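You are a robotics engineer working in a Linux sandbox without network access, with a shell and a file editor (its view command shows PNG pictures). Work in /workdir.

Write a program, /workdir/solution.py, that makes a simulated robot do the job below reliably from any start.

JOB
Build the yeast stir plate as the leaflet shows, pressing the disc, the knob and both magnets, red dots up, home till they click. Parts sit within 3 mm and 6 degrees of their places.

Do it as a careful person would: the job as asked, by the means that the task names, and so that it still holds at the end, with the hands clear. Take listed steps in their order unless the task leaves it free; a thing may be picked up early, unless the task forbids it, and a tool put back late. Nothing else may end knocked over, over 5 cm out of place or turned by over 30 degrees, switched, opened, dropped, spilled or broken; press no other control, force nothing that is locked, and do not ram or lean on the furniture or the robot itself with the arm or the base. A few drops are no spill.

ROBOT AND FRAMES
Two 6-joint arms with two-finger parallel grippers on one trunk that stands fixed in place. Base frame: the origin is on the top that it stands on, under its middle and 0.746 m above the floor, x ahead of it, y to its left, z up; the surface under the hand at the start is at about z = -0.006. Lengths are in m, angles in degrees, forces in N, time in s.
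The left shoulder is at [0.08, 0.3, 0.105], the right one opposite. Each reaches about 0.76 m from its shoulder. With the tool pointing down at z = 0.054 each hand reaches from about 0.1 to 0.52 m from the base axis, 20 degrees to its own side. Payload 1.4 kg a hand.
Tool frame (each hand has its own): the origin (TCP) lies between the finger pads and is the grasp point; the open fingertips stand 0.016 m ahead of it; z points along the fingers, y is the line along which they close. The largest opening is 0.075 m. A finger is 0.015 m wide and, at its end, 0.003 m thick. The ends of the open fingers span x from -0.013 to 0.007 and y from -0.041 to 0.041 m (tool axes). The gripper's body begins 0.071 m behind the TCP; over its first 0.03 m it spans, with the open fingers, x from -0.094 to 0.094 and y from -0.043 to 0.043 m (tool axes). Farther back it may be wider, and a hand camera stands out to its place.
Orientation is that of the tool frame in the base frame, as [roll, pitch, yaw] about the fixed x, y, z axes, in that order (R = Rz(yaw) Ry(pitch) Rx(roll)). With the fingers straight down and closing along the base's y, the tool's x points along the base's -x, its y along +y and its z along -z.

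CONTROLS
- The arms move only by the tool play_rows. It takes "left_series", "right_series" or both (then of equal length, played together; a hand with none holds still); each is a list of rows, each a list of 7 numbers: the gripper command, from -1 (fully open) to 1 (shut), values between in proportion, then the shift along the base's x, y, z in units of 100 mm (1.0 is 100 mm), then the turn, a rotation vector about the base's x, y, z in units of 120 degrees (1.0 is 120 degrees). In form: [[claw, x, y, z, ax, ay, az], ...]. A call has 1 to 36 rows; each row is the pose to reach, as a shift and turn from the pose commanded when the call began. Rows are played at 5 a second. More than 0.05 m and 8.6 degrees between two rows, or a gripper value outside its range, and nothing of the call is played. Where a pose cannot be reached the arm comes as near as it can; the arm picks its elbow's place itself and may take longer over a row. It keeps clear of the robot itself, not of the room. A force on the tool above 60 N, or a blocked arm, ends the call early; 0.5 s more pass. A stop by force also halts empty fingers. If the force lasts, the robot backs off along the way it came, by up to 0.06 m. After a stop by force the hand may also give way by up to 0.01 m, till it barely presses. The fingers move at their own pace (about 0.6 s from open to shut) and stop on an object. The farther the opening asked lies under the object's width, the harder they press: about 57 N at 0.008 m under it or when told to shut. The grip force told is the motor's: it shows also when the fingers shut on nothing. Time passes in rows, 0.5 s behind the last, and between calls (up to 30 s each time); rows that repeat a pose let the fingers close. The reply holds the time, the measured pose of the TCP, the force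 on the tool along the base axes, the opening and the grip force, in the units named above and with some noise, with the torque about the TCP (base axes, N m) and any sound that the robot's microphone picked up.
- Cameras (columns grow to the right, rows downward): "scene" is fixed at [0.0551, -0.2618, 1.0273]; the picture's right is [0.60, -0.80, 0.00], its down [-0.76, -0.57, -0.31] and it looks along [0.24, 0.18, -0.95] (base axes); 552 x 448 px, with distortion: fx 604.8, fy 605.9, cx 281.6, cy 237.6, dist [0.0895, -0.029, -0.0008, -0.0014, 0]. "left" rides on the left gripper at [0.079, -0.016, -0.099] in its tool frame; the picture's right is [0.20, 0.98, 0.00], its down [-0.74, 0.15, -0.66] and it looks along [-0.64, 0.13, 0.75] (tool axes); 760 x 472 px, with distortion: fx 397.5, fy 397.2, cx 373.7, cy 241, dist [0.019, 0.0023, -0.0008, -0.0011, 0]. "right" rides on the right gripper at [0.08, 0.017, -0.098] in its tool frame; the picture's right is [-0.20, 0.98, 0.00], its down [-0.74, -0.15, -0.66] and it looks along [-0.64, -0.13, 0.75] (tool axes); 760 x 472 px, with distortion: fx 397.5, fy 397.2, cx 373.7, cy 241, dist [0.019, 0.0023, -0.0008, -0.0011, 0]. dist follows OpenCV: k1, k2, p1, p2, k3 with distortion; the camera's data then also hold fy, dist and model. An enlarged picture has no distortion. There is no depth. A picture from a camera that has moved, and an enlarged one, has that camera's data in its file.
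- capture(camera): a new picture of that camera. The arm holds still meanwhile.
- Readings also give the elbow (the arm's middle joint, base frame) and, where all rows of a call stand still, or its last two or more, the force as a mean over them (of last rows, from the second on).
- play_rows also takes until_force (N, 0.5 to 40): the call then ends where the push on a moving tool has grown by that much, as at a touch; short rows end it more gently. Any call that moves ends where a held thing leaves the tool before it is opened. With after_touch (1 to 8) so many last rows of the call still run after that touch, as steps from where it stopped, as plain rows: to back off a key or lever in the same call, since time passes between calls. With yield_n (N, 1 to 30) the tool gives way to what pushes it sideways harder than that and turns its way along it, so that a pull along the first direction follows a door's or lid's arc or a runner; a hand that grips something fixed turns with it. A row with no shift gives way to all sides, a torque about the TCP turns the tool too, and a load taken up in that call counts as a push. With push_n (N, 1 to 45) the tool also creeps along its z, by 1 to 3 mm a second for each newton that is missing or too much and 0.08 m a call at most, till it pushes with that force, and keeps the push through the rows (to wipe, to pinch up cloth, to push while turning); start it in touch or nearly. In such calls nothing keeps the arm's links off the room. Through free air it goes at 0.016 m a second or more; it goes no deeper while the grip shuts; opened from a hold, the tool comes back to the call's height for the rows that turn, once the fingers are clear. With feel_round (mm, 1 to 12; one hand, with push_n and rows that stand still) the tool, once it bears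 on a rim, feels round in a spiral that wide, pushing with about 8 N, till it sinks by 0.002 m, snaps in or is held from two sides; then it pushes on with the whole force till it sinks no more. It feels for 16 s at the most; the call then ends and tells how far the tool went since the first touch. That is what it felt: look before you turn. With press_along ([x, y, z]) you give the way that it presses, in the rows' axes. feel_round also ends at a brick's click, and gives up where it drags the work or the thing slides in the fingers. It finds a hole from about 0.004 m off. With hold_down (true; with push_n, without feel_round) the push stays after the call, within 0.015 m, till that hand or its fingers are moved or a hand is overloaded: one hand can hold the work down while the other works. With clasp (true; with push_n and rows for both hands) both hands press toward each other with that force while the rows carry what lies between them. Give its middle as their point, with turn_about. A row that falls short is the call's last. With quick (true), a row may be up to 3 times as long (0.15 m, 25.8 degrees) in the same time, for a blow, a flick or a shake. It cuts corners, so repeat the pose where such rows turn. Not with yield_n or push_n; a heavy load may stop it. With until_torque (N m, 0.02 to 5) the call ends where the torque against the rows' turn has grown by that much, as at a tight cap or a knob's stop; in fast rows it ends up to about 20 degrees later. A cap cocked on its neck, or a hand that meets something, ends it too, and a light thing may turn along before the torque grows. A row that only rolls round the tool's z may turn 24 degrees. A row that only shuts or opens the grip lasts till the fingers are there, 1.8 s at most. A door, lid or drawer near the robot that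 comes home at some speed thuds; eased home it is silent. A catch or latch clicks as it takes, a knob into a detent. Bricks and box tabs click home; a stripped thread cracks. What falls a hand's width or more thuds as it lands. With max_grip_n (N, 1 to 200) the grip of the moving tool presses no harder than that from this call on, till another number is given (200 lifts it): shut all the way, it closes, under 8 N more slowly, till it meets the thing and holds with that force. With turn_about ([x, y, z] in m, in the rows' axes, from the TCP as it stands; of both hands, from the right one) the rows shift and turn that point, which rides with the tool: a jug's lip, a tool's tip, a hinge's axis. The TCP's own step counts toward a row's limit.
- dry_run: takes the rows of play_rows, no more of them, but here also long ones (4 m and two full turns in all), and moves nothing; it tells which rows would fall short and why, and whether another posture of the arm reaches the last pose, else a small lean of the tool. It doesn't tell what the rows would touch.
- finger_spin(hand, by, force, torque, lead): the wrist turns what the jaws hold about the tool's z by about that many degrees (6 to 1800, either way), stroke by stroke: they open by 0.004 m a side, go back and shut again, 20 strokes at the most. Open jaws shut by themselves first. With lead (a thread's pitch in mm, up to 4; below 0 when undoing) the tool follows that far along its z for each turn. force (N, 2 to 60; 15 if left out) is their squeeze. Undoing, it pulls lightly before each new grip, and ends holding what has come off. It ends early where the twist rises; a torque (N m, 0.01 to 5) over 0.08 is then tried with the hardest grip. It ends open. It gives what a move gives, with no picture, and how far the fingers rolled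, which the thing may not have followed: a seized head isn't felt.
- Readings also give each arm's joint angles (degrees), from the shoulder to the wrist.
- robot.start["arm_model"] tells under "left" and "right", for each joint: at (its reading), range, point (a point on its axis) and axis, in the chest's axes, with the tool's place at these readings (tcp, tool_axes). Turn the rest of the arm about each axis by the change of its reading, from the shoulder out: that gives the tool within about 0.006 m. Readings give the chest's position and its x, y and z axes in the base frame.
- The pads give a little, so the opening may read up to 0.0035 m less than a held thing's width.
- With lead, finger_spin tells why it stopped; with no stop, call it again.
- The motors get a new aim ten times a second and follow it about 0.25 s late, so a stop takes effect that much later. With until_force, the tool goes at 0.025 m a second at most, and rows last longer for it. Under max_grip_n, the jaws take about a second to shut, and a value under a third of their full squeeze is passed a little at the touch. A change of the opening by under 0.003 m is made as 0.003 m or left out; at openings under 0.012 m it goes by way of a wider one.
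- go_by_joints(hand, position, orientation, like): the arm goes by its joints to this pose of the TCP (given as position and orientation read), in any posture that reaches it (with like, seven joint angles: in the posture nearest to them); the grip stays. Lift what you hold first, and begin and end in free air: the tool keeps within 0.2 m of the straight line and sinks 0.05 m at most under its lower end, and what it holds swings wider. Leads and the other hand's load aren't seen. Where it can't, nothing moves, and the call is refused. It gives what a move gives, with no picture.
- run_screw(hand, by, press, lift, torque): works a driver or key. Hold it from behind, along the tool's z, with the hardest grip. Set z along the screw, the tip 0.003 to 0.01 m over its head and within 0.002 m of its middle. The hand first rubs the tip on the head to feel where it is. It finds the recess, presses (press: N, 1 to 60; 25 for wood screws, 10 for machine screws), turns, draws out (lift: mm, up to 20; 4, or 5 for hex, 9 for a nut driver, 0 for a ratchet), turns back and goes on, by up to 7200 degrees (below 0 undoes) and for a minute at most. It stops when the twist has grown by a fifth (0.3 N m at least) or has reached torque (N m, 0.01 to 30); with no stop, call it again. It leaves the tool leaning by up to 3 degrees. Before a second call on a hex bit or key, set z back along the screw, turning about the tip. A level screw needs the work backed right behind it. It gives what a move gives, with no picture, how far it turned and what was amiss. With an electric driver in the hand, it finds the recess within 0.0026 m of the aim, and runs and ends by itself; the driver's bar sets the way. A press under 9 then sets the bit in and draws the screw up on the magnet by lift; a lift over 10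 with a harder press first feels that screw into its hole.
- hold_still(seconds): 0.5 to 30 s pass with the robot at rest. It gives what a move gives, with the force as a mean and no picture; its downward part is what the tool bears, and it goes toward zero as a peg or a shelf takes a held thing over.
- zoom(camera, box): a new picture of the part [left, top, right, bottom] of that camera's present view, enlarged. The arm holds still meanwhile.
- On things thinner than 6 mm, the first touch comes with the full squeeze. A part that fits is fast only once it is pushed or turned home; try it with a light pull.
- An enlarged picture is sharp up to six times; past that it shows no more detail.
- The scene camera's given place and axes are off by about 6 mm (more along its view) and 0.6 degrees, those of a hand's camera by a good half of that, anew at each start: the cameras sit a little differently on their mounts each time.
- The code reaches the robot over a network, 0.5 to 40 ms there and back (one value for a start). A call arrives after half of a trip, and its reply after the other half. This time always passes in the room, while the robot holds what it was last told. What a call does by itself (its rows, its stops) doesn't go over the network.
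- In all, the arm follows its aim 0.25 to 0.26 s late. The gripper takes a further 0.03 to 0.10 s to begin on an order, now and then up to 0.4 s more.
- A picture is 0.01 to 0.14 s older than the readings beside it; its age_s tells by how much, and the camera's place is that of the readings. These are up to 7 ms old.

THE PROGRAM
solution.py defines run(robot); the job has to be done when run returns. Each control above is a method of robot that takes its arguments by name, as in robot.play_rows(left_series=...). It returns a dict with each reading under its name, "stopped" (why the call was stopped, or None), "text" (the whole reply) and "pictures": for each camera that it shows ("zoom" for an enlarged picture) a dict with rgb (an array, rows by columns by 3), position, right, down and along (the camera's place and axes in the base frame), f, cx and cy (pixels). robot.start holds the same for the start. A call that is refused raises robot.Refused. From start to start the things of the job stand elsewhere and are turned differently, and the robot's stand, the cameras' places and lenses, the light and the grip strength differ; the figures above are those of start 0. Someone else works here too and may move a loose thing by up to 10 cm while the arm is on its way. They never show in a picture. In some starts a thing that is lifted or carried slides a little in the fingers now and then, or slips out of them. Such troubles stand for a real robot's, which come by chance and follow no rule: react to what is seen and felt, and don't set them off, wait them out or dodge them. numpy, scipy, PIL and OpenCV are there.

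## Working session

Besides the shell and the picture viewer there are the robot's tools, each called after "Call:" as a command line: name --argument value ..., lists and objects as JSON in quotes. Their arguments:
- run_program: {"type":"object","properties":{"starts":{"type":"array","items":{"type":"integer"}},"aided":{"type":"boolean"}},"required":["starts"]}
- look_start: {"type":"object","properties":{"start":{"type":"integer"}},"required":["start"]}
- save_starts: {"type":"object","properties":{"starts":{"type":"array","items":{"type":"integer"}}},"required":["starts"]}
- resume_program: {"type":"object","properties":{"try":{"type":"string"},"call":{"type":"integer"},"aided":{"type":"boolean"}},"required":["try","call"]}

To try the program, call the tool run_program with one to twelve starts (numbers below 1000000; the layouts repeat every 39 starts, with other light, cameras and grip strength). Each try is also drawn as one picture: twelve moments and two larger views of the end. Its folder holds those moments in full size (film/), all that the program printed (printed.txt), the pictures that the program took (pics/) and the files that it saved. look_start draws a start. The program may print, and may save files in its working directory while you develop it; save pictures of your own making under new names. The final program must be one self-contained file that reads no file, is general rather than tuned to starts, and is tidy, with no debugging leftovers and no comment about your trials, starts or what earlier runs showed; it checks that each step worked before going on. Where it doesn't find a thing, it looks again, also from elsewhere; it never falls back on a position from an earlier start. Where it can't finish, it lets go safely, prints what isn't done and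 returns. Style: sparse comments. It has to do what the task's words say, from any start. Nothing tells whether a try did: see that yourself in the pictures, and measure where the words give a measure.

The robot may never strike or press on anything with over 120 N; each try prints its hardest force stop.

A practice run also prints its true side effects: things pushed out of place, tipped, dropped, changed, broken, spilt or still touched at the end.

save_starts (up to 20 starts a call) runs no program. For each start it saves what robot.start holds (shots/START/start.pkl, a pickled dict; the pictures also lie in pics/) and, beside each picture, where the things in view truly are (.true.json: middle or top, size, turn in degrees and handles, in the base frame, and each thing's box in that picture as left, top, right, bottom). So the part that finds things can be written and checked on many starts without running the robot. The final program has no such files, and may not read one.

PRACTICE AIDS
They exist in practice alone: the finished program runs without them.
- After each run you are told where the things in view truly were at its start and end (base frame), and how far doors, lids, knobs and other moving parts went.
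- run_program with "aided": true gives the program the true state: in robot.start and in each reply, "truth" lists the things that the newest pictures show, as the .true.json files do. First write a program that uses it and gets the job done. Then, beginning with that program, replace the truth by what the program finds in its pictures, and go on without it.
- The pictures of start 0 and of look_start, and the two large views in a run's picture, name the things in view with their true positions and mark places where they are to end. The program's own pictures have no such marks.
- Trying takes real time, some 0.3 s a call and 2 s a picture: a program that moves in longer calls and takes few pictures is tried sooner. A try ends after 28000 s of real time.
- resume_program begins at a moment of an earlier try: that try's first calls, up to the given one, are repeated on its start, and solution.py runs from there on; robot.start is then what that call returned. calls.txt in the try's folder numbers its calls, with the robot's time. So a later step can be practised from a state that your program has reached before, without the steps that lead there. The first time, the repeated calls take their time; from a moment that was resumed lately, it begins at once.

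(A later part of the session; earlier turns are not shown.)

```bash
cd /workdir && for s in 27 66 105 144 240 318; do echo == $s; grep -E "TRIAL|drag |AFTER|lowered|SETBACK|Error|Setback|Replan|unsettled|stopped" runs/060_start$s/out.txt | sed 's/array//g; s/\[ */[/g; s/  */ /g; s/ \]/]/g; s/|[0-9]*//' | cut -c1-130 | head -$([ $s -gt 200 ] && echo 30 || echo 14); done
```

```text
== 27
32 TRIAL 71 62 3 4 seen [778.17 -15.86 -9.59] (([775., -6., 6.]), 0) True
49 lowered [1.08 0.65 3.89] [3.3 1.4 -2.4]
51 drag [3.48 2.86 -0.94] [1.15 -2.29 0.52] [2.1 -1. 0.7] (([776., -5., 6.]), 0)
53 drag [-3.59 -1.43 -2.23] [1.87 -3.07 0.39] [1.8 0.7 1.4] (([776., -6., 6.]), 0)
55 drag [-14.39 -6.23 -2.61] [1.91 -3.27 0.17] [12. 3.8 -1.1] (([776., -6., 6.]), 0)
59 AFTER (([776., -6., 6.]), 0)
79 TRIAL 68 62 3 4 seen [780.54 -11.71 -2.05] (([776., -6., 6.]), 0) False
95 unsettled [9.37 3.85 0.44] [-0.11 0.24 0.12] [2.76 1.53 4.16] [1.5 -0.6 0.]
95 SETBACK (suppressed) the hand does not get to its place
108 lowered [-8.69 -4.35 5.44] [-0.3 -0.6 0.4]
110 drag [-5.03 -2.1 -0.86] [1.07 -2.43 -0.09] [1.9 0.4 1.1] (([778., -5., 6.]), 0)
112 drag [-13.79 -4.53 -1.93] [1.4 -2.92 -0.17] [0.8 0. 0.9] (([778., -5., 7.]), 2)
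114 drag [-27.26 -12.1 -14.03] [0.73 -1.3 -0.32] [0.8 0.3 0.] (([777., -6., 6.]), 0)
118 AFTER (([777., -6., 6.]), 0)
== 66
31 TRIAL 71 62 3 4 seen [777.91 -8.36 -3.33] (([775., -6., 6.]), 0) False
64 lowered [-0.51 -0.75 5.48] [-1. -0.3 -1.1]
66 drag [1.1 0.14 -3.72] [0.88 -1.69 0.18] [-1.2 -0.1 2.8] (([778., -5., 6.]), 0)
68 drag [-5.39 -1.87 -4.] [1.58 -2.75 0.18] [6.7 3. 0.1] (([778., -4., 6.]), 0)
70 drag [-15.49 -6.35 -4.64] [1.61 -2.85 0.12] [6.8 2.7 -0.3] (([773., -6., 6.]), 0)
74 AFTER (([772., -6., 6.]), 0)
83 TRIAL 68 62 3 4 seen [776.15 -8.69 -1.24] (([772., -6., 6.]), 0) False
86 unsettled [6.99 1.86 -16.19] [-0.6 0.82 -0.11] [-0.46 1.35 19.19] [-0.5 -0.2 0.9]
86 SETBACK (suppressed) the hand does not get to its place
95 lowered [-4.28 -1.69 8.99] [-1.5 -0.7 0.2]
97 drag [2.17 0.28 23.95] [2.61 -5.69 0.06] [-10. -3.1 3.4] (([775., -5., 6.]), 0)
99 drag [-10.42 -6.41 -1.73] [1.68 -3.1 -0.13] [15.9 5.6 -1.2] (([773., -6., 6.]), 0)
101 drag [-20.88 -10.38 -1.5] [1.83 -3.27 -0.16] [12.4 5.5 -2.7] (([770., -7., 9.]), 12)
105 AFTER (([769., -8., 6.]), 0)
== 105
58 Error Traceback (most recent call last):
 raise Setback(f"the {thing.kind} is not to be found")
<run_path>.Setback: the knob is not to be found
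== 144
31 TRIAL 71 62 3 4 seen [780.46 -13.63 -4.87] (([775., -6., 6.]), 0) False
41 unsettled [2.96 2.09 13.35] [0.12 -0.57 -0.07] [-3.23 -3.14 -17.42] [-3.3 -1.4 -5.2]
41 SETBACK (suppressed) the hand does not get to its place
43 lowered [-2.98 -0.99 6.51] [-1.9 -0.9 0.5]
45 drag [-0.25 -0.06 3.52] [0.72 -1.55 0.2] [-4.6 -1.8 3.6] (([776., -6., 6.]), 0)
47 drag [-7.58 -2.11 -1.37] [1.46 -2.04 -0.05] [1.4 -0.1 1.3] (([776., -6., 6.]), 0)
49 drag [-18.96 -5.87 -2.12] [1.49 -2.13 -0.01] [-1.4 -0.2 -1.4] (([775., -6., 6.]), 0)
53 AFTER (([775., -6., 6.]), 0)
60 unsettled [8.69 0.83 13.33] [0.3 -1.02 -0.19] [-2.2 2.92 -14.05] [0.3 -0.6 -5.1]
60 Error Traceback (most recent call last):
 raise Setback("the hand does not get to its place")
<run_path>.Setback: the hand does not get to its place
== 240
31 TRIAL 71 62 3 4 seen [775.06 -132.86 -9.4] (([784., -123., 0.]), 0) True
49 lowered [0.52 0.46 0.82] [-0.2 0.7 0.7]
51 drag [4.24 2.15 -3.72] [0.61 -2.56 -0.] [-3.9 -1.2 3.4] (([789., -122., 0.]), 0)
53 drag [-3.44 -1.06 -3.39] [0.83 -3.63 -0.09] [7.4 1.6 0.1] (([782., -123., 0.]), 0)
55 drag [-14.14 -2.61 -3.65] [0.93 -3.54 -0.04] [3.8 1.5 0.5] (([772., -125., 0.]), 0)
59 AFTER (([772., -125., 0.]), 0)
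66 TRIAL 68 62 3 4 seen [769.57 -138.49 -6.52] (([772., -125., 0.]), 0) True
84 lowered [0.62 -0.4 2.63] [-1.2 0.4 0.]
86 drag [3.87 0.86 -1.65] [0.5 -1.92 -0.28] [-2.8 -0.4 2.8] (([775., -123., 1.]), 4)
88 drag [-3.94 -1.22 -1.75] [0.86 -2.98 -0.08] [4.8 1.6 1.2] (([769., -125., 0.]), 0)
90 drag [-15.11 -4.05 -2.21] [0.96 -2.98 -0.09] [3.8 1.6 0.5] (([758., -127., 0.]), 0)
94 AFTER (([757., -128., 0.]), 0)
101 TRIAL 62 62 3 4 seen [748.67 -135.87 -1.17] (([757., -128., 0.]), 0) True
121 lowered [0.84 0.03 0.67] [3.7 1.2 0.4]
123 drag [3.9 0.6 -3.95] [0.51 -1.95 -0.28] [-0.6 -1.1 1.8] (([762., -127., 0.]), 0)
125 drag [-3.75 -0.45 -4.18] [0.8 -3.12 -0.36] [3.6 1. 1.8] (([755., -129., 0.]), 0)
127 drag [-16.12 -3.25 -4.32] [0.8 -3.04 -0.2] [5.3 1.7 1.4] (([744., -130., 0.]), 0)
131 AFTER (([743., -130., 0.]), 0)
138 TRIAL 62 62 0 8 seen [736.8 -141.52 1.7] (([743., -130., 0.]), 0) True
158 lowered [1.88 0.76 -0.01] [3.7 1.1 0.]
160 drag [9.73 1.4 -6.9] [1.29 -4.54 -0.33] [-0.9 -0.6 4.5] (([754., -128., 0.]), 0)
162 drag [3.1 0.17 -6.94] [1.86 -5.87 -0.46] [4.1 1.9 3.] (([748., -130., 0.]), 0)
164 drag [-7.04 -1.8 -7.12] [1.9 -6.14 -0.44] [4.7 0. 2.6] (([738., -132., 0.]), 0)
168 AFTER (([738., -132., 0.]), 0)
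175 TRIAL 62 62 6 8 seen [731.26 -141.69 2.23] (([738., -132., 0.]), 0) True
196 lowered [0.57 0.47 -0.63] [-5.7 -2.1 2.1]
198 drag [9.24 3.22 -6.59] [1.14 -4.4 0.14] [-1.4 -0.8 4.2] (([749., -130., 0.]), 0)
200 drag [2.45 2.33 -6.31] [1.76 -5.99 0.03] [10. 2.3 0.7] (([742., -131., 0.]), 0)
202 drag [-7.93 0.25 -7.57] [1.85 -5.89 0.08] [-3.4 -0.4 3.7] (([733., -133., 0.]), 0)
206 AFTER (([733., -133., 0.]), 0)
== 318
32 TRIAL 71 62 3 4 seen [773.39 -125.13 -11.35] (([784., -123., 0.]), 0) True
52 lowered [1.25 0.28 1.48] [2.5 1.3 0.9]
54 drag [3.89 0.78 -3.27] [0.49 -2.5 0.1] [-2. -0.3 1.6] (([785., -123., 0.]), 0)
56 drag [-4.48 -0.64 -2.3] [0.93 -3.73 0.08] [11.7 2.8 -1.7] (([784., -123., 0.]), 0)
58 drag [-14.91 -3.33 -3.11] [1.04 -3.73 0.07] [4.1 0.4 0.6] (([781., -123., 0.]), 2)
62 AFTER (([781., -123., 0.]), 0)
68 TRIAL 68 62 3 4 seen [771.16 -126.43 -10.53] (([781., -123., 0.]), 0) True
88 lowered [0.64 0.06 1.19] [-1.2 0.5 1.4]
90 drag [4.99 0.71 -3.46] [0.63 -2.66 -0.1] [-0.5 -0.3 3.1] (([783., -123., 0.]), 0)
92 drag [-2.27 -1.31 -3.31] [1.08 -3.8 -0.17] [4.6 1.2 0.6] (([781., -123., 0.]), 0)
94 drag [-13.16 -3.51 -3.04] [1.18 -3.88 -0.23] [5. 1.5 0.7] (([780., -124., 0.]), 1)
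98 AFTER (([780., -124., 0.]), 0)
105 TRIAL 62 62 3 4 seen [771.53 -126.2 -9.89] (([780., -124., 0.]), 0) True
124 lowered [0.8 -0.05 1.89] [3.5 1.4 -0.1]
126 drag [4.29 0.74 -2.83] [0.65 -2.47 -0.12] [-2.3 -0.2 2.7] (([781., -123., 0.]), 0)
128 drag [-3.22 -1.11 -3.44] [0.87 -3.19 -0.2] [9.3 1.9 -0.4] (([781., -123., 0.]), 0)
130 drag [-14.67 -3.92 -3.63] [0.97 -3.18 -0.21] [7.1 1.6 0.7] (([779., -124., 0.]), 1)
134 AFTER (([779., -124., 0.]), 0)
140 TRIAL 62 62 0 8 seen [768.77 -126.39 -12.55] (([779., -124., 0.]), 0) True
157 lowered [0.38 -0.57 2.15] [0. -0.4 1.2]
159 drag [9.14 2.44 -4.05] [1.09 -4.22 0.11] [-1.6 -0.1 3.] (([783., -123., 0.]), 1)
161 drag [2.57 0.8 -3.49] [1.61 -5.74 -0.03] [12.6 2.4 0.5] (([783., -123., 0.]), 0)
163 drag [-8.49 -3.02 -4.11] [1.69 -5.74 -0.24] [9.1 2.5 1.9] (([781., -123., 1.]), 7)
167 AFTER (([781., -123., 0.]), 0)
173 TRIAL 62 62 6 8 seen [774.8 -125.68 -7.27] (([781., -123., 0.]), 0) True
188 lowered [1.01 0.4 2.7] [3.4 2. 0.4]
190 drag [9.59 2.64 -4.47] [1.09 -4.45 -0.12] [-1.3 -1.4 4.5] (([785., -122., 3.]), 16)
192 drag [1. 0.98 -7.87] [1.49 -5.24 -0.28] [6.8 1.5 1.4] (([779., -124., 0.]), 0)
194 drag [-10.12 -1.43 -8.05] [1.46 -5.17 -0.42] [4.7 0.8 1.4] (([769., -126., 0.]), 0)
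198 AFTER (([769., -127., 0.]), 0)
```

```bash
cd /workdir && sed -n '/^def top_shape/,/^def fan_shape/p' src/c_shapes.py | head -24; sed -n 29,104p src/j_bench.py
```

```text
def top_shape():
    half, under, face, top, ring = 64, 6.5, 8.8, 20, 28.9
    s = Shape(3)
    s.prism(square(half), under, face)
    s.path(square(half), face)
    s.path(square(half), under, 0.4, 6)
    s.cone(0, 0, face, top, ring, ring, 0.5)
    s.ring(0, 0, top, ring)
    s.ring(0, 0, top, 24.8)
    s.ring(0, 0, face, ring, 0.5)
    s.prism(square(59.5), 0, under)
    s.painted((-55, -35, 35, 55), (-55, -20, 20, 55), (face,))
    return s


def knob_shape():
    shoulder, top = 16.9, 19
    s = Shape(1.5)
    s.cone(0, 0, 0, shoulder, 13.9, 13.55)
    s.cone(0, 0, shoulder, top, 13.55, 12, 0)
    for z, radius in ((0, 13.9), (shoulder, 13.55), (top, 12)):
        s.ring(0, 0, z, radius, 0.5)
    s.ring(0, 0, 19.35, 9, step=1)
    s.painted((-5, 0, 5), (-5, 0, 5), (top,))
class Thing:
    """Something of the kit: on a spot of the table, or carried by another thing or by an arm."""

    def __init__(self, world, kind):
        self.world, self.kind, self.shape = world, kind, SHAPES[kind]
        self.spot, self.rest = None, UPRIGHT
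        self.carrier, self.offset = None, None
        self.lost_at, self.hunches = None, []
        self.tries, self.setbacks = 0, 0
        self.missing, self.end_seen, self.clicked, self.fitted = True, False, False, False

    @property
    def T(self):
        if self.holder:
            return self.holder.T @ self.offset
        if self.carrier:
            return self.carrier.T @ resized(self.offset, self.world.scale)
        return self.world.resting(*self.world.x[self.spot], self.rest)

    @property
    def holder(self):
        return self.carrier if isinstance(self.carrier, Arm) else None

    @property
    def root(self):
        return self.carrier.root if isinstance(self.carrier, Thing) else self

    @property
    def on_table(self):
        return self.root.spot is not None

    @property
    def astray(self):
        return self.rest is not UPRIGHT and self.rest is not LYING

    def stand(self, T, rest=UPRIGHT, shift=50, turn=30):
        flat = T @ inv(resized(rest, self.world.scale))
        self.spot, self.rest = self.world.new_spot(*flat[:2, 3], yaw_of(flat), shift, turn), rest
        self.carrier, self.missing = None, False
        self.lost_at = self.middle() if self.astray else None

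    def ride(self, carrier, offset):
        self.spot, self.carrier, self.offset, self.missing = None, carrier, offset, False
        self.rest = self.rest if self.holder else UPRIGHT

    def lose(self):
        self.lost_at = self.middle()
        self.spot, self.carrier, self.missing, self.clicked = None, None, True, False

    def corners(self, T=None):
        return apply(self.T if T is None else T, self.shape.corners * self.world.scale)

    def middle(self):
        return apply(self.T, (self.shape.corners.max(0) + self.shape.corners.min(0)) * self.world.scale / 2)

    def balls(self, T=None):
        """Balls along its edges, in its carrier's frame or at the given pose."""
        edges = self.shape.samples[::1 + len(self.shape.samples) // 300, :3]
        points = np.vstack([edges, self.shape.corners[ConvexHull(self.shape.corners).vertices]]) * self.world.scale
        return np.column_stack([apply(self.offset if T is None else T, points), np.full(len(points), MM)])


class Bench:
    """The robot, its cameras, and what they have shown of the table."""

    def __init__(self, robot):
        self.robot, self.reply, self.clicks = robot, robot.start, 0
        self.world = World(robot.start)
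        self.arms = [Arm(self, hand) for hand in HANDS]
        self.things = [Thing(self.world, kind) for kind in (*SHAPES, "magnet")]
        self.case, self.top, self.fan, self.block, self.board, self.disc, self.knob, *self.magnets = self.things
        self.board.ride(self.block, IN_BLOCK)
        self.no_magnets, self.leaflet, self.leaflet_score = [], None, LEAFLET_LIKELY
        self.stand = Fixture(self.world, self.world.view("scene", robot.start["pictures"]["scene"]), UPRIGHT)
        self.lenses = {source: View(robot.start["pictures"][source]) for source in ("scene", *HANDS)}
        self.palettes = {source: Palette() for source in ("zoom", *self.lenses)}
```

View /workdir/runs/060_start105/pics/000_scene.png

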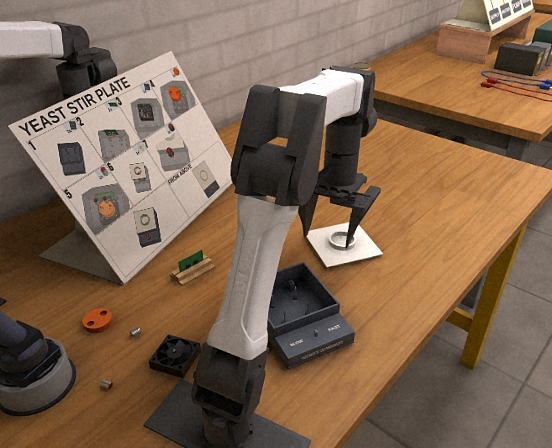

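```bash
cd /workdir && wc -l src/*.py && cat src/i_spot.py src/j_bench.py
```

```text
   156 src/a_kin.py
    43 src/b_cam.py
   285 src/c_shapes.py
   157 src/d_fit.py
   138 src/e_world.py
   116 src/f_room.py
    84 src/g_leaflet.py
   244 src/h_arm.py
   216 src/i_spot.py
   408 src/j_bench.py
   360 src/k_plan.py
   162 src/l_look.py
   271 src/m_handle.py
   159 src/n_job.py
    88 src/x_dev.py
  2887 total


# ----------------------------------------------------- spotting the things

def stitched(tiles):
    """Joins enlarged pictures of one camera into one."""
    f = float(np.mean([tile["f"] for tile in tiles]))
    spans = np.array([(np.array([(0, 0), tile["rgb"].shape[1::-1]]) - (tile["cx"], tile["cy"])) * f / tile["f"]
                      for tile in tiles])
    origin = spans[:, 0].min(0)
    size = tuple(int(v) for v in spans[:, 1].max(0) - origin)
    total = np.zeros((size[1], size[0], 4), np.float32)
    for tile, span in zip(tiles, spans - origin):
        k, (low, high) = f / tile["f"], span.astype(int)
        weight = np.minimum.outer(*(np.minimum(np.arange(n) + 1, n - np.arange(n)) for n in tile["rgb"].shape[:2]))
        layer = np.dstack([tile["rgb"], weight > 0]) * weight[..., None].astype(np.float32)
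        part = total[low[1]:high[1] + 1, low[0]:high[0] + 1]
        part += cv2.warpAffine(layer, np.column_stack([k * np.eye(2), span[0] - low + (k - 1) / 2]), part.shape[1::-1])
    total /= np.maximum(total[..., 3:], 1e-3)
    return {**tiles[0], "rgb": cv2.convertScaleAbs(total)[..., :3], "f": f, "cx": -origin[0], "cy": -origin[1]}


def log_colours(rgb):
    """Red and blue against green, and lightness."""
    tone = np.log(rgb.astype(np.float32) + 8)
    return np.stack([tone[..., 0] - tone[..., 1], tone[..., 2] - tone[..., 1], tone.mean(-1)], -1)


def ramp(x, zero, one):
    return np.clip((x - zero) / (one - zero), 0, 1).astype(np.float32)


def sample(image, uv):
    return cv2.remap(image, uv.astype(np.float32), None, cv2.INTER_LINEAR)


def table_grid(step, z):
    x, y = np.meshgrid(np.arange(0.02, 0.9, step), np.arange(-0.7, 0.7, step), indexing="ij")
    return np.stack([x, y, np.full_like(x, z)], -1)


class Palette:
    """What paper and the table's wood look like in one camera."""

    def __init__(self):
        self.paper, self.wood, self.paper_seen = np.array([0.06, -0.11]), None, 2000

    def learn(self, view, mask, leaflet, table):
        printed = 1 - open_mask(view, [leaflet])
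        paper = log_colours(view.rgb[cv2.erode(mask & printed, np.ones((25, 25))) > 0])
        if len(paper) > self.paper_seen:
            self.paper_seen = len(paper)
            self.paper = np.median(paper[paper[:, 2] >= np.median(paper[:, 2]), :2], axis=0)
        points = table_grid(0.01, table)[5:50, 25:-25]
        uv = view.project(points)
        bare = (sample(mask & (1 - printed), uv) > 0) & ((points - view.T[:3, 3]) @ view.T[:3, 2] > 0.05)
        if bare.sum() > 150:
            wood = log_colours(sample(view.rgb, uv)[bare])
            warmth = wood[:, 0] - wood[:, 1]
            self.wood = np.median(wood[warmth >= np.percentile(warmth, 35)], axis=0)

    def cues(self, view):
        """A function that tells for pixels how much they look like each of the kit's colours, from 0 to 1."""
        smooth, size, wood = cv2.GaussianBlur(view.rgb, (0, 0), 1), view.size, self.wood
        if wood is None:
            wood = np.array([*(self.paper + [0.22, -0.35]), np.median(log_colours(smooth[::4, ::4])[..., 2])])
        paper, wood_tint = self.paper.astype(np.float32), wood[:2] - self.paper

        def at(uv):
            colours = log_colours(sample(smooth, np.clip(uv, 0, size - 1)))
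            tint = colours[..., :2] - paper
            red, blue, light = tint[..., 0], tint[..., 1], colours[..., 2] - wood[2]
            green = ramp(red, -0.03, -0.15) * ramp(blue, -0.1, -0.22)
            grey = ramp(tint @ wood_tint / max(wood_tint @ wood_tint, 0.03), 0.72, 0.42) * (1 - green)
            redness = red + 0.4 * blue
            return {"green": green, "grey": grey, "redness": redness,
                    "slate": grey * ramp(light, 0.5, 0.3), "white": grey * ramp(light, -0.1, 0.2),
                    "black": ramp(light, -0.25, -0.55) * (1 - green), "red": ramp(redness, 0.4, 0.6),
                    "orange": ramp(red - wood_tint[0], 0.08, 0.18) * ramp(red - blue, 0.55, 0.75),
                    "glint": np.maximum(grey, ramp(redness, 0.4, 0.6))}

        return at


def blobs(view, cue, mask, z, core, ring, fill):
    """Places at the height z where a colour fills a disc and keeps out of a ring round it; radii in mm."""
    step = np.clip(core / 5, 2, 8)
    points = table_grid(step * MM, z)
    uv, rays = view.project(points), points - view.T[:3, 3]
    valid = sample(mask, uv) * (rays @ view.T[:3, 2] > 0.05) * (unit(rays)[..., 2] < -0.2).astype(np.float32)
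    shown = np.vstack([cue(rows) for rows in np.array_split(uv, 8)]) * valid
    reach = int(ring[1] / step) + 1
    radius = step * np.hypot(*np.mgrid[-reach:reach + 1, -reach:reach + 1])
    disc, band = (kernel / kernel.sum() for kernel in (radius <= core, (radius >= ring[0]) & (radius <= ring[1])))
    inside = cv2.filter2D(shown, -1, disc) / np.maximum(cv2.filter2D(valid, -1, disc), 0.7) / fill
    around = cv2.filter2D(1.5 * shown / fill + 0.5 * (1 - valid), -1, band)
    score = cv2.GaussianBlur(inside - around, (0, 0), 0.4 * core / step)
    found = []
    while len(found) < 6 and score.max() > 0.15:
        peak = np.unravel_index(score.argmax(), score.shape)
        found.append((float(score[peak]), points[peak]))
        score[np.linalg.norm(points - points[peak], axis=2) < ring[0] * MM] = 0
    return found


def sight(view, shape, guess, scale, spread, blockers, radius=None, turns=None):
    """Searches round a guessed pose with that covariance and fits the shape there."""
    ray = guess[:3, 3] - view.T[:3, 3]
    across = unit(np.cross(ray, view.T[:3, 1]))
    axes = np.column_stack([across, np.cross(unit(ray), across), unit(ray)])
    doubts = np.sqrt(np.diag(axes.T @ spread[:3, :3] @ axes))
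    size = np.ptp(shape.corners, axis=0).max()
    radius = radius or float(np.clip(3 * doubts[:2].max(), 5 * MM, 60 * MM))
    grid = max(radius / 9, 1.5 * MM, size / 40 if turns is not None else 0)
    depth_step = 2.5 * norm(ray) * grid / size
    depths = min(int(2 * min(doubts[2], np.sqrt(spread[2, 2]) / max(-axes[2, 2], 0.3)) / depth_step + 0.5), 3)
    shifts = level_shifts(radius, grid, np.arange(-depths, depths + 1) * depth_step) @ axes.T
    if turns is None:
        turn_step = 3 * grid / size
        count = min(int(2.5 * np.sqrt(spread[5, 5]) / turn_step + 0.5), 5)
        turns = np.arange(-count, count + 1) * turn_step
    poses = [pose(guess[:3, 3], rot(EZ * turn) @ guess[:3, :3]) for turn in turns]
    stiffness = leeway(1000, 180)
    stiffness[:6, :6] += np.linalg.inv(spread) / 2
    best = Fit(guess, scale)
    for k, start in enumerate([guess] + search_shape(view, shape, poses, scale, shifts, grid, blockers)):
        reaches = (1.5 * grid / MM, grid / MM, 1.5, 1) if grid > 2 * MM else (2.5, 1.5, 1)
        fit = fit_shape([view], shape, start, scale, stiffness, blockers, reaches, guess)
        if fit.score > best.score + 0.015 * (k > 0) and fit.count > 0.7 * best.count:
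            best = fit
    return best


def painted_share(view, cue, shape, points, fit, blockers):
    """How many of these points of the shape, where they are in sight, have that colour."""
    points = points[~hidden(shape.solids, points, apply(inv(fit.T), view.T[:3, 3]) / fit.scale)]
    points = apply(fit.T, points * fit.scale)
    uv = view.project(points)
    uv = uv[view.inside(uv) & ~hidden(list(blockers), points, view.T[:3, 3])]
    return float(cue(uv[None]).mean()) if len(uv) > 2 else 0.0


def magnet_looks(view, T, scale, uv):
    """For each pixel, whether a magnet there mirrors the room (not the table) and whether it shows its dot."""
    back = inv(T)
    eye, up = apply(back, view.T[:3, 3]) / scale, back[:3, 2]
    rays = unit(view.local_rays(uv) @ (back @ view.T)[:3, :3].T)
    a, b = (rays[..., :2] ** 2).sum(-1) + 1e-12, rays[..., :2] @ eye[:2]
    root = b * b - a * (eye[:2] @ eye[:2] - MAGNET_RADIUS ** 2)
    hit = eye + rays * ((-b - np.sqrt(np.maximum(root, 0))) / a)[..., None]
    normal = unit(hit * [1, 1, 0])
    mirrored = (rays - 2 * (rays * normal).sum(-1, keepdims=True) * normal) @ up
    on_mantle = (root > 0) * (np.abs(hit[..., 2] - MAGNET_HEIGHT / 2) < 7.2 * MM)
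    grey = on_mantle * np.maximum(ramp(mirrored, -0.15, 0.15), 0.3)
    end = MAGNET_HEIGHT * (eye[2] > 0)
    on_end = np.linalg.norm(eye[:2] + rays[..., :2] * ((end - eye[2]) / (rays[..., 2:] + 1e-12)), axis=-1)
    dot = (on_end < DOT_RADIUS) & (eye[2] > MAGNET_HEIGHT)
    if abs(up[2]) > 0.7:
        grey = np.maximum(grey, (on_end < MAGNET_RADIUS) & ~dot)
    return np.stack([grey, dot], -1).astype(np.float32)


def match_magnet(view, cues, mask, poses, scale, radius, weights=(1, 2)):
    """Matches each pose near its place; returns scores, and the rays to where the magnet's middle is seen."""
    middles = [apply(T, EZ * scale * MAGNET_HEIGHT / 2) for T in poses]
    cell = max(radius / 50, 0.25 * MM)
    pitch = view.focal[0] * cell / ((middles[0] - view.T[:3, 3]) @ view.T[:3, 2])
    inner, outer = int(13 * MM / cell), int((13 * MM + radius) / cell)
    centre = view.project(middles[0])
    patch, area = (pitch * np.mgrid[-n:n + 1, -n:n + 1][::-1].transpose(1, 2, 0) for n in (inner, outer))
    valid, colours = sample(mask, centre + area).astype(np.float32), cues(centre + area)
    redness = colours["redness"] * valid
    peak = max(float(cv2.blur(redness, (5, 5)).max()), 0.55)
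    level = (peak + min(float(np.percentile(redness, 85)), peak - 0.2)) / 2
    red = ramp(redness, level - 0.06, level + 0.06)
    seen = np.dstack([colours["grey"] * (1 - red), red])
    weight = valid[..., None] * np.float32(weights)
    window = np.dstack([np.linalg.norm(patch, axis=2) <= pitch * inner] * 2).astype(np.float32)
    present = cv2.matchTemplate(seen * seen * weight, window, cv2.TM_CCORR)
    results = []
    for T, middle in zip(poses, middles):
        looks = cv2.GaussianBlur(magnet_looks(view, T, scale, view.project(middle) + patch), (0, 0), 0.8)
        shared = cv2.matchTemplate(seen * weight, looks, cv2.TM_CCORR)
        expected = cv2.matchTemplate(weight, looks * looks, cv2.TM_CCORR)
        score = cv2.GaussianBlur(2 * shared / (expected + present + 6 * (MM / cell) ** 2), (0, 0), 0.7)
        _, top, _, (u, v) = cv2.minMaxLoc(score)
        from_peak = np.hypot(*(np.indices(score.shape) - np.array([v, u])[:, None, None]))
        near = np.maximum(score - 0.97 * top, 0) * (from_peak < 6)
        v, u = ndimage.center_of_mass(near) if near.sum() > 0 else (v, u)
        uv = centre + pitch * (np.array([u, v]) - outer + inner)
        results.append((top, unit(view.T[:3, :3] @ view.local_rays(uv))))
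    return results


def sight_anyhow(views, shape, point, scale, turns, blockers):
    """Searches near the point for a shape that may lie in any way, and fits it to all the views."""
    middle = pose((shape.corners.max(0) + shape.corners.min(0)) * scale / 2)
    slants = [slope * rot(EZ * 2 * np.pi * k / n) @ EX
              for slope in np.radians(np.arange(0, 91, 15)) for n in [int(23 * np.sin(slope)) + 1] for k in range(n)]
    poses = [pose(point + height * EZ, rot(slant) @ rot(EZ * turn)) @ inv(middle)
             for height in (0, 22 * MM) for slant in slants for turn in turns]
    grid = max(np.ptp(shape.corners, axis=0).max() / 15, 3 * MM)

    def best_fits(starts, reaches):
        fits = [fit_shape(views, shape, T, scale, leeway(20, 20), blockers, reaches) for T in starts]
        return sorted(fits, key=lambda fit: -fit.count * fit.score ** 2)

    starts = poses[:1]
    for view, other in zip(views, views[1:] + views):
        for T in search_shape(view, shape, poses, scale, level_shifts(55 * MM, grid), grid, best=30):
            ray = T[:3, 3] - view.T[:3, 3]
            along_ray = np.arange(-30, 41, 3)[:, None] * MM * ray / ray[2]
            starts += search_shape(other, shape, [T], scale, along_ray, grid, best=1)
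    rough = best_fits(starts, (2 * grid / MM, grid / MM, 2))[:6]
    overturned = middle @ spin(np.pi, EX) @ inv(middle)
    return best_fits([fit.T @ side for fit in rough for side in (np.eye(4), overturned)], (6, 3, 2, 1))[0]


# --------------------------------------------------------------- the bench

SHAPES = {"case": case_shape(), "top": top_shape(), "fan": fan_shape(), "block": block_shape(), "board": board_shape(),
          "disc": disc_shape(), "knob": knob_shape(), "magnet": magnet_shape()}

# colour and its height, radii of the coloured core and of a ring without it, share filled, turns to try, least score
Signs = namedtuple("Signs", "cue height core ring fill turns score")
SIGNS = {"case": Signs("slate", 25, 50, (125, 150), 1, range(0, 360, 6), 0.58),
         "top": Signs("white", 10, 45, (100, 120), 1, range(0, 90, 6), 0.6),
         "fan": Signs("black", 12, 22, (52, 66), 1, range(0, 90, 10), 0.62),
         "block": Signs("green", 28, 22, (45, 60), 0.12, range(0, 180, 10), 0.55),
         "board": Signs("green", 3, 16, (40, 50), 0.7, range(0, 360, 10), 0.55),
         "disc": Signs("orange", 10, 16, (34, 44), 1, range(0, 180, 20), 0.65),
         "knob": Signs("red", 19, 6, (14, 22), 1, range(1), 0.66),
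         "magnet": Signs("glint", 8, 5, (14, 22), 0.7, range(0, 360, 10), 0.55)}

UPRIGHT = np.eye(4)
LYING = pose(EZ * MAGNET_RADIUS) @ spin(np.pi / 2, EX) @ pose(-EZ * MAGNET_HEIGHT / 2)
HEADLONG = pose(EZ * MAGNET_HEIGHT) @ spin(np.pi, EX)
IN_BLOCK = pose(EZ * 6 * MM)


def resized(T, scale):
    return pose(T[:3, 3] * scale, T[:3, :3])


class Thing:
    """Something of the kit: on a spot of the table, or carried by another thing or by an arm."""

    def __init__(self, world, kind):
        self.world, self.kind, self.shape = world, kind, SHAPES[kind]
        self.spot, self.rest = None, UPRIGHT
        self.carrier, self.offset = None, None
        self.lost_at, self.hunches = None, []
        self.tries, self.setbacks = 0, 0
        self.missing, self.end_seen, self.clicked, self.fitted = True, False, False, False

    @property
    def T(self):
        if self.holder:
            return self.holder.T @ self.offset
        if self.carrier:
            return self.carrier.T @ resized(self.offset, self.world.scale)
        return self.world.resting(*self.world.x[self.spot], self.rest)

    @property
    def holder(self):
        return self.carrier if isinstance(self.carrier, Arm) else None

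    @property
    def root(self):
        return self.carrier.root if isinstance(self.carrier, Thing) else self

    @property
    def on_table(self):
        return self.root.spot is not None

    @property
    def astray(self):
        return self.rest is not UPRIGHT and self.rest is not LYING

    def stand(self, T, rest=UPRIGHT, shift=50, turn=30):
< truncated lines 298-395 >
...1, 1, 0, 0)[::2] * border).reshape(-1, 3))
        uv = np.clip(uv, 0, lens.size)
        half = lens.size / 2 * np.clip((np.ptp(uv, axis=0) / lens.size).max(), 1 / 5, 0.95)
        middle = np.clip((uv.min(0) + uv.max(0)) / 2, half, lens.size - half)
        box = [*(middle - half).tolist(), *(middle + half).tolist()]
        return self.view(arm.hand, self.take(self.robot.zoom(camera=arm.hand, box=box))["pictures"]["zoom"], True)

    def mosaic(self):
        w, h = self.lenses["scene"].size.tolist()
        boxes = [[w * u, h * v, w * (u + 0.35), h * (v + 0.35)] for v in (0, 0.325, 0.65) for u in (0, 0.325, 0.65)]
        tiles = [self.take(self.robot.zoom(camera="scene", box=box))["pictures"]["zoom"] for box in boxes]
        return self.view("scene", stitched(tiles), True)

    def others(self, thing):
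        own = [thing] + [other for other, _ in self.riders(thing)]
        return [other for other in self.things
                if other not in own and not other.root.missing and (other.on_table or other.root.carrier)]

    def blockers(self, view, thing):
        solids = view.robot + [hull_planes(self.leaflet.corners())]
        for other in self.others(thing):
            solids += moved_solids(other.T, other.shape.solids, self.world.scale)
        return solids

    def bare_mask(self, view, thing):
        """Pixels that show the table, unless this thing is there."""
        hulls = [self.leaflet.corners()]
        if thing.missing:
            hulls += [foot.corners for foot in stand_obstacles(self.stand.T) if foot.corners[:, 2].max() < 0.2]
        points = view.on_plane(np.mgrid[:view.size[0]:4, :view.size[1]:4].T, self.world.table)
        sideways, back, _ = apply(inv(self.leaflet.T), points).transpose(2, 0, 1)
        in_front = cv2.resize(((np.abs(sideways) < 0.66) & (back < 0.07)).astype(np.uint8), view.mask.shape[::-1])
        return view.mask & in_front & open_mask(view, hulls + [other.corners() for other in self.others(thing)])

    # getting to know the cameras

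    def learn_leaflet(self, view):
        place, score = find_leaflet(view, view.mask, self.world.table)
        dbg("leaflet", view.source, place, score)  #D
        score -= 0.1 * (view.source != "scene")
        if score > self.leaflet_score or score > max(self.leaflet_score - 0.1, LEAFLET_SURE):
            self.leaflet, self.leaflet_score = Leaflet(self.world, view, *place), score

    def learn_colours(self, view):
        view.palette.learn(view, view.mask, self.leaflet.corners(), self.world.table)

    def learn_mount(self, arm, view):
        """Finds out from the fingers in its picture how a hand's camera sits."""
        fingers, tool = finger_shape(arm.width), arm.T
        shifts = level_shifts(10 * MM, MM, np.arange(-6, 7, 3) * MM) @ view.T[:3, :3].T
        fits = [fit_shape([view], fingers, T, 1, leeway(3, 0.35), anchor=tool)
                for T in [tool] + search_shape(view, fingers, [tool], 1, shifts, MM)]
        best = max(fits, key=lambda fit: fit.score)
        dbg("fingers", arm.hand, best.score, (inv(tool) @ best.T)[:3, 3] / MM)  #D
        if best.score > 0.65:
            self.note(view, best)
        return best.score > 0.65

    def learn_stand(self, view):
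        """Finds out from the robot's feet in its picture how the scene camera sits."""
        fit = sight(view, stand_shape(), np.eye(4), 1, np.linalg.inv(leeway(12, 0.6))[:6, :6], view.robot)
        dbg("stand", fit.score, fit.count, fit.T[:3, 3] / MM, rotvec(fit.T[:3, :3]) / DEG)  #D
        if fit.score > 0.6 and fit.count > 60:
            self.note(view, fit)
            self.stand = Fixture(self.world, view, UPRIGHT)

    def note(self, view, fit, thing=None):
        self.world.note(view, fit, *((thing.spot, thing.rest) if thing else ()))
        self.world.solve()
        before, view.T = view.T, self.world.camera(view.source, view.given)
        change = view.T @ inv(before)
        view.robot = moved_solids(change, view.robot)
        return view.T @ resized(inv(before) @ fit.T, self.world.scale / fit.scale)

    # finding things

    def share_in_sight(self, view, thing, T=None):
        T, shape = thing.T if T is None else T, thing.shape
        if view.focal[0] * MM < 0.6 * norm(T[:3, 3] - view.T[:3, 3]):
            return 0.0
        points = apply(T, np.vstack([shape.samples[::3, :3], shape.corners[::3]]) * self.world.scale)
        seen = view.inside(view.project(points), 4) & ((points - view.T[:3, 3]) @ view.T[:3, 2] > 0.03)
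        return float((seen & ~hidden(self.blockers(view, thing), points, view.T[:3, 3])).mean())

    def convincing(self, view, thing, fit, blockers, count):
        signs, body = SIGNS[thing.kind], self.body(thing)
        paint = max(painted_share(view, self.cue(view, SIGNS[member.kind].cue), body, apply(T, member.shape.paint),
                                  fit, blockers) for member, T in [(thing, UPRIGHT)] + self.riders(thing))
        dbg_fit(self, view, thing, fit, blockers, paint)  #D
        needed = signs.score if paint > 0.35 else signs.score + (0.2 if thing.missing else 0.12)
        needed -= 0.06 * (fit.count > 450 and not thing.missing)
        return fit.score > needed and fit.count > count * min(len(thing.shape.samples), 450 if fit.score > 0.8 else 700)

    def confirm(self, view, thing):
        """Looks for a thing of the table where it should be; returns its pose as this view shows it, or None."""
        spread = self.world.expected_spread(view, thing.spot, thing.rest)
        if thing.kind == "magnet":
            radius = float(np.clip(3 * np.sqrt(spread[0, 0] + spread[1, 1]), 8 * MM, 30 * MM))
            return self.sight_magnet(view, thing, thing.middle(), radius)
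        blockers, wider = self.blockers(view, thing), 4 * spread + np.linalg.inv(leeway(3, 1))[:6, :6]
        for spread, unchecked in [(spread, True), (wider, True)] + [(spread, False)] * (thing is self.case):
            fit = sight(view, self.body(thing, unchecked), thing.T, self.world.scale, spread, blockers)
            if self.convincing(view, thing, fit, blockers, 0.1):
                break
        else:
            return None
        misfit = np.concatenate(gap(thing.T, fit.T))
        if misfit @ np.linalg.solve(spread + np.linalg.inv(leeway(1, 1))[:6, :6], misfit) > 30:
            dbg("  shifted", thing.kind, misfit[:3] / MM, misfit[3:] / DEG)  #D
            thing.stand(fit.T, thing.rest)
        return self.accept(view, thing, fit)

    def accept(self, view, thing, fit):
        thing.missing = False
        return self.note(view, fit, thing)

    def sight_magnet(self, view, magnet, middle, radius, least=0.55):
        """Tries all the ways in which a magnet can rest near that place."""
        world, known = self.world, not magnet.missing
        rests = [(LYING, yaw) for yaw in np.radians(np.arange(0, 360, 10))]
        rests += [(rest, world.x[magnet.spot][2] if known else 0) for rest in (UPRIGHT, HEADLONG)]
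        poses = [world.resting(*middle[:2], yaw, rest) for rest, yaw in rests]
        scores, rays = map(np.array, zip(*match_magnet(view, self.cues(view), self.bare_mask(view, magnet), poses,
                                                       world.scale, radius)))
        scores[-1] -= 0.1
        if known:
            scores += [(0.06 if magnet.end_seen else 0.03) * T[:3, 2] @ magnet.T[:3, 2] for T in poses]

        def by_colour(k):
            centre = apply(poses[k], EZ * world.scale * MAGNET_HEIGHT / 2)
            information = leeway(1000, 8 if k < 36 else 100)
            information[:3, :3] += (np.eye(3) - np.outer(rays[k], rays[k])) / (0.7 * MM) ** 2
            weighted = rays[k] / np.array([radius, radius, 3 * MM]) ** 2
            place = view.T[:3, 3] + rays[k] * (weighted @ (centre - view.T[:3, 3])) / (weighted @ rays[k])
            return Fit(shifted(poses[k], place - centre), world.scale, information=information)

        def reversed_pose(T):
            pivot = pose(apply(T, EZ * world.scale * MAGNET_HEIGHT / 2))
            return pivot @ spin(np.pi) @ inv(pivot) @ T

        def likelihood(T):
            return self.dot_shown(view, T) + (0.25 * T[:3, 2] @ magnet.T[:3, 2] if known else 0)

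        k, lying = int(scores.argmax()), int(scores[:36].argmax())
        fit = by_colour(k)
        dbg_magnet(self, view, middle, scores, k, poses[k], rays[k])  #D
        if view.focal[0] * MM > 3.5 * norm(middle - view.T[:3, 3]):
            starts = [(by_colour(j).T, j, 0.72) for j in (lying, (lying + 18) % 36, 36, 37)
                      if scores[j] > max(scores[k] - 0.2, 0.35)]
            if known and magnet.end_seen:
                starts.append((magnet.T, int(np.argmax([T[:3, 2] @ magnet.T[:3, 2] for T in poses])), 0.6))
            outlines = [(self.outline_magnet(view, magnet, T, rays[j]), j, needed) for T, j, needed in starts]
            fit, k = max([(outline, j) for outline, j, needed in outlines if outline.score > needed], default=(fit, k),
                         key=lambda pair: pair[0].score + scores[pair[1]] / 2)
        if fit.score and k < 36 and likelihood(reversed_pose(fit.T)) > likelihood(fit.T):
            fit = self.outline_magnet(view, magnet, reversed_pose(fit.T), rays[k])
        if scores[k] < least and not fit.score:
            return None
        if not known or fit.T[:3, 2] @ magnet.T[:3, 2] < 0.9 or norm(gap(fit.T, magnet.T)[0]) > 7 * MM:
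            magnet.stand(fit.T, rests[k][0])
            magnet.end_seen = False
        if fit.score > 0:
            magnet.end_seen |= self.dot_shown(view, fit.T) > min(self.dot_shown(view, reversed_pose(fit.T)), 0)
        return self.accept(view, magnet, fit)

    def outline_magnet(self, view, magnet, T, ray):
        """Refines a magnet's pose by its edges, which also tell its distance."""
        turns = (0, -9, 9) if abs(T[2, 2]) < 0.5 else (0,)
        stiffness = leeway(1, np.array([0.7, 0.7, 1 + turns[-1]]))
        stiffness[:3, :3] = np.linalg.inv(np.eye(3) * (2 * MM) ** 2 + np.outer(ray, ray) * (3 * MM / ray[2]) ** 2)
        pivot, blockers = pose(apply(T, 10 * MM * EZ)), self.blockers(view, magnet)
        fits = [fit_shape([view], magnet.shape, pivot @ spin(turn * DEG) @ inv(pivot) @ T, self.world.scale, stiffness,
                          blockers, (2, 1, 0.5)) for turn in turns]
        fit = max(fits, key=lambda fit: fit.score)  #D
        dbg_fit(self, view, magnet, fit, blockers, gap(T, fit.T)[0] / MM, gap(T, fit.T)[1] / DEG)  #D
        return max(fits, key=lambda fit: fit.score)

    def dot_shown(self, view, T):
        """1 where a magnet at that pose shows its red dot, -1 where that end is plain, 0 where it is out of sight."""
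        dot = apply(T, SHAPES["magnet"].paint * self.world.scale)
        facing, uv = unit(view.T[:3, 3] - dot[0]) @ T[:3, 2], view.project(dot)[None]
        if facing > 0.15 and self.cues(view)(uv)["redness"].mean() > 0.4:
            return 1
        return -int(facing > 0.35 and sample(view.mask, uv).all())

    def discover(self, view, thing):
        """Looks for a thing all over the picture."""
        world, signs, mask = self.world, SIGNS[thing.kind], self.bare_mask(view, thing)
        cue = self.cue(view, "grey" if self.top.carrier is thing else signs.cue)
        places = blobs(view, cue, mask, world.table + signs.height * MM, *signs[2:5])
        if thing.kind == "magnet":
            a, lenience = np.arange(0, 2 * np.pi, 0.2), 0.1 * min(thing.setbacks, 2)
            for score, place in places:
                ring = view.project(place + 17 * MM * np.c_[np.cos(a), np.sin(a)] @ view.T[:3, :2].T)[None]
                around = self.cues(view)(ring)
                crowding = np.mean(np.maximum(around["glint"], around["green"]) * (0.4 + 0.6 * sample(mask, ring)))
                tried = any(norm(place - other) < 20 * MM for other in self.no_magnets)
                in_reach = any(norm(place - base) < 0.72 for base in ARM_BASE.values())
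                if score > 0.5 - lenience and crowding < 0.2 + lenience and in_reach and not tried \
                        and self.sight_magnet(view, thing, place, 8 * MM, 0.62) is not None:
                    return
            return
        if view.source == "scene":
            thing.hunches = [place for _, place in places[:2]]
        shape, blockers = self.body(thing), self.blockers(view, thing)
        centre = (shape.corners.max(0) + shape.corners.min(0)) * [0.5, 0.5, 0]
        for _, place in places[:3]:
            trial = copy.copy(world)
            spread = trial.expected_spread(view, trial.new_spot(*place[:2], 0, 50, 360), UPRIGHT)
            fit = sight(view, shape, flat_pose(*place[:2], world.table, 0), world.scale, spread, blockers,
                        (signs.core / 2 + 10) * MM + norm(centre) / 2, np.radians(signs.turns))
            if self.convincing(view, thing, fit, blockers, 0.2) and self.share_in_sight(view, thing, fit.T) > 0.6:
                thing.stand(fit.T)
                self.accept(view, thing, fit)
                return

    def discover_fallen(self, views, thing, point):
        """Looks near the point for a thing that may lie askew, overturned or on something else."""
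        world, shape = self.world, self.body(thing)
        solids = [solid for other in self.others(thing)
                  for solid in moved_solids(other.T, other.shape.solids, world.scale)]
        turns = np.radians(np.arange(0, SIGNS[thing.kind].turns.stop, 15))
        rough = sight_anyhow(views, shape, point, world.scale, turns, solids)
        fit, view = max(((fit_shape([view], shape, rough.T, world.scale, leeway(2, 1.5), solids + view.robot), view)
                         for view in views), key=lambda pair: pair[0].count)
        dbg("FALLEN", thing.kind, rough.score, rough.count, np.arccos(min(fit.T[2, 2], 1)) / DEG, (fit.T[2, 3] - world.table) / MM)  #D
        if rough.score > 0.45 and self.convincing(view, thing, fit, solids + view.robot, 0.2):
            rest = resized(inv(flat_pose(*fit.T[:2, 3], world.table, yaw_of(fit.T))) @ fit.T, 1 / world.scale)
            thing.stand(fit.T, UPRIGHT if rest[2, 2] > np.cos(3 * DEG) and rest[2, 3] < 4 * MM else rest)
            self.accept(view, thing, fit)

    def loose(self):
        return [thing for thing in self.things if not thing.carrier and thing is not self.board]

    def register(self, view):
        """Brings all that a wide picture shows into the books."""
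        dbg("register", view.source)  #D
        self.learn_colours(view)
        for thing in self.loose():
            if thing.spot is not None and not (thing.missing and thing.kind == "magnet"):
                share, enough = self.share_in_sight(view, thing), 0.95 if thing.kind == "magnet" else 0.55
                if share > enough and self.confirm(view, thing) is None and share > 0.9:
                    thing.missing = True
        for thing in self.loose():
            if thing.missing:
                self.discover(view, thing)
        dbg_state(self)  #D
```

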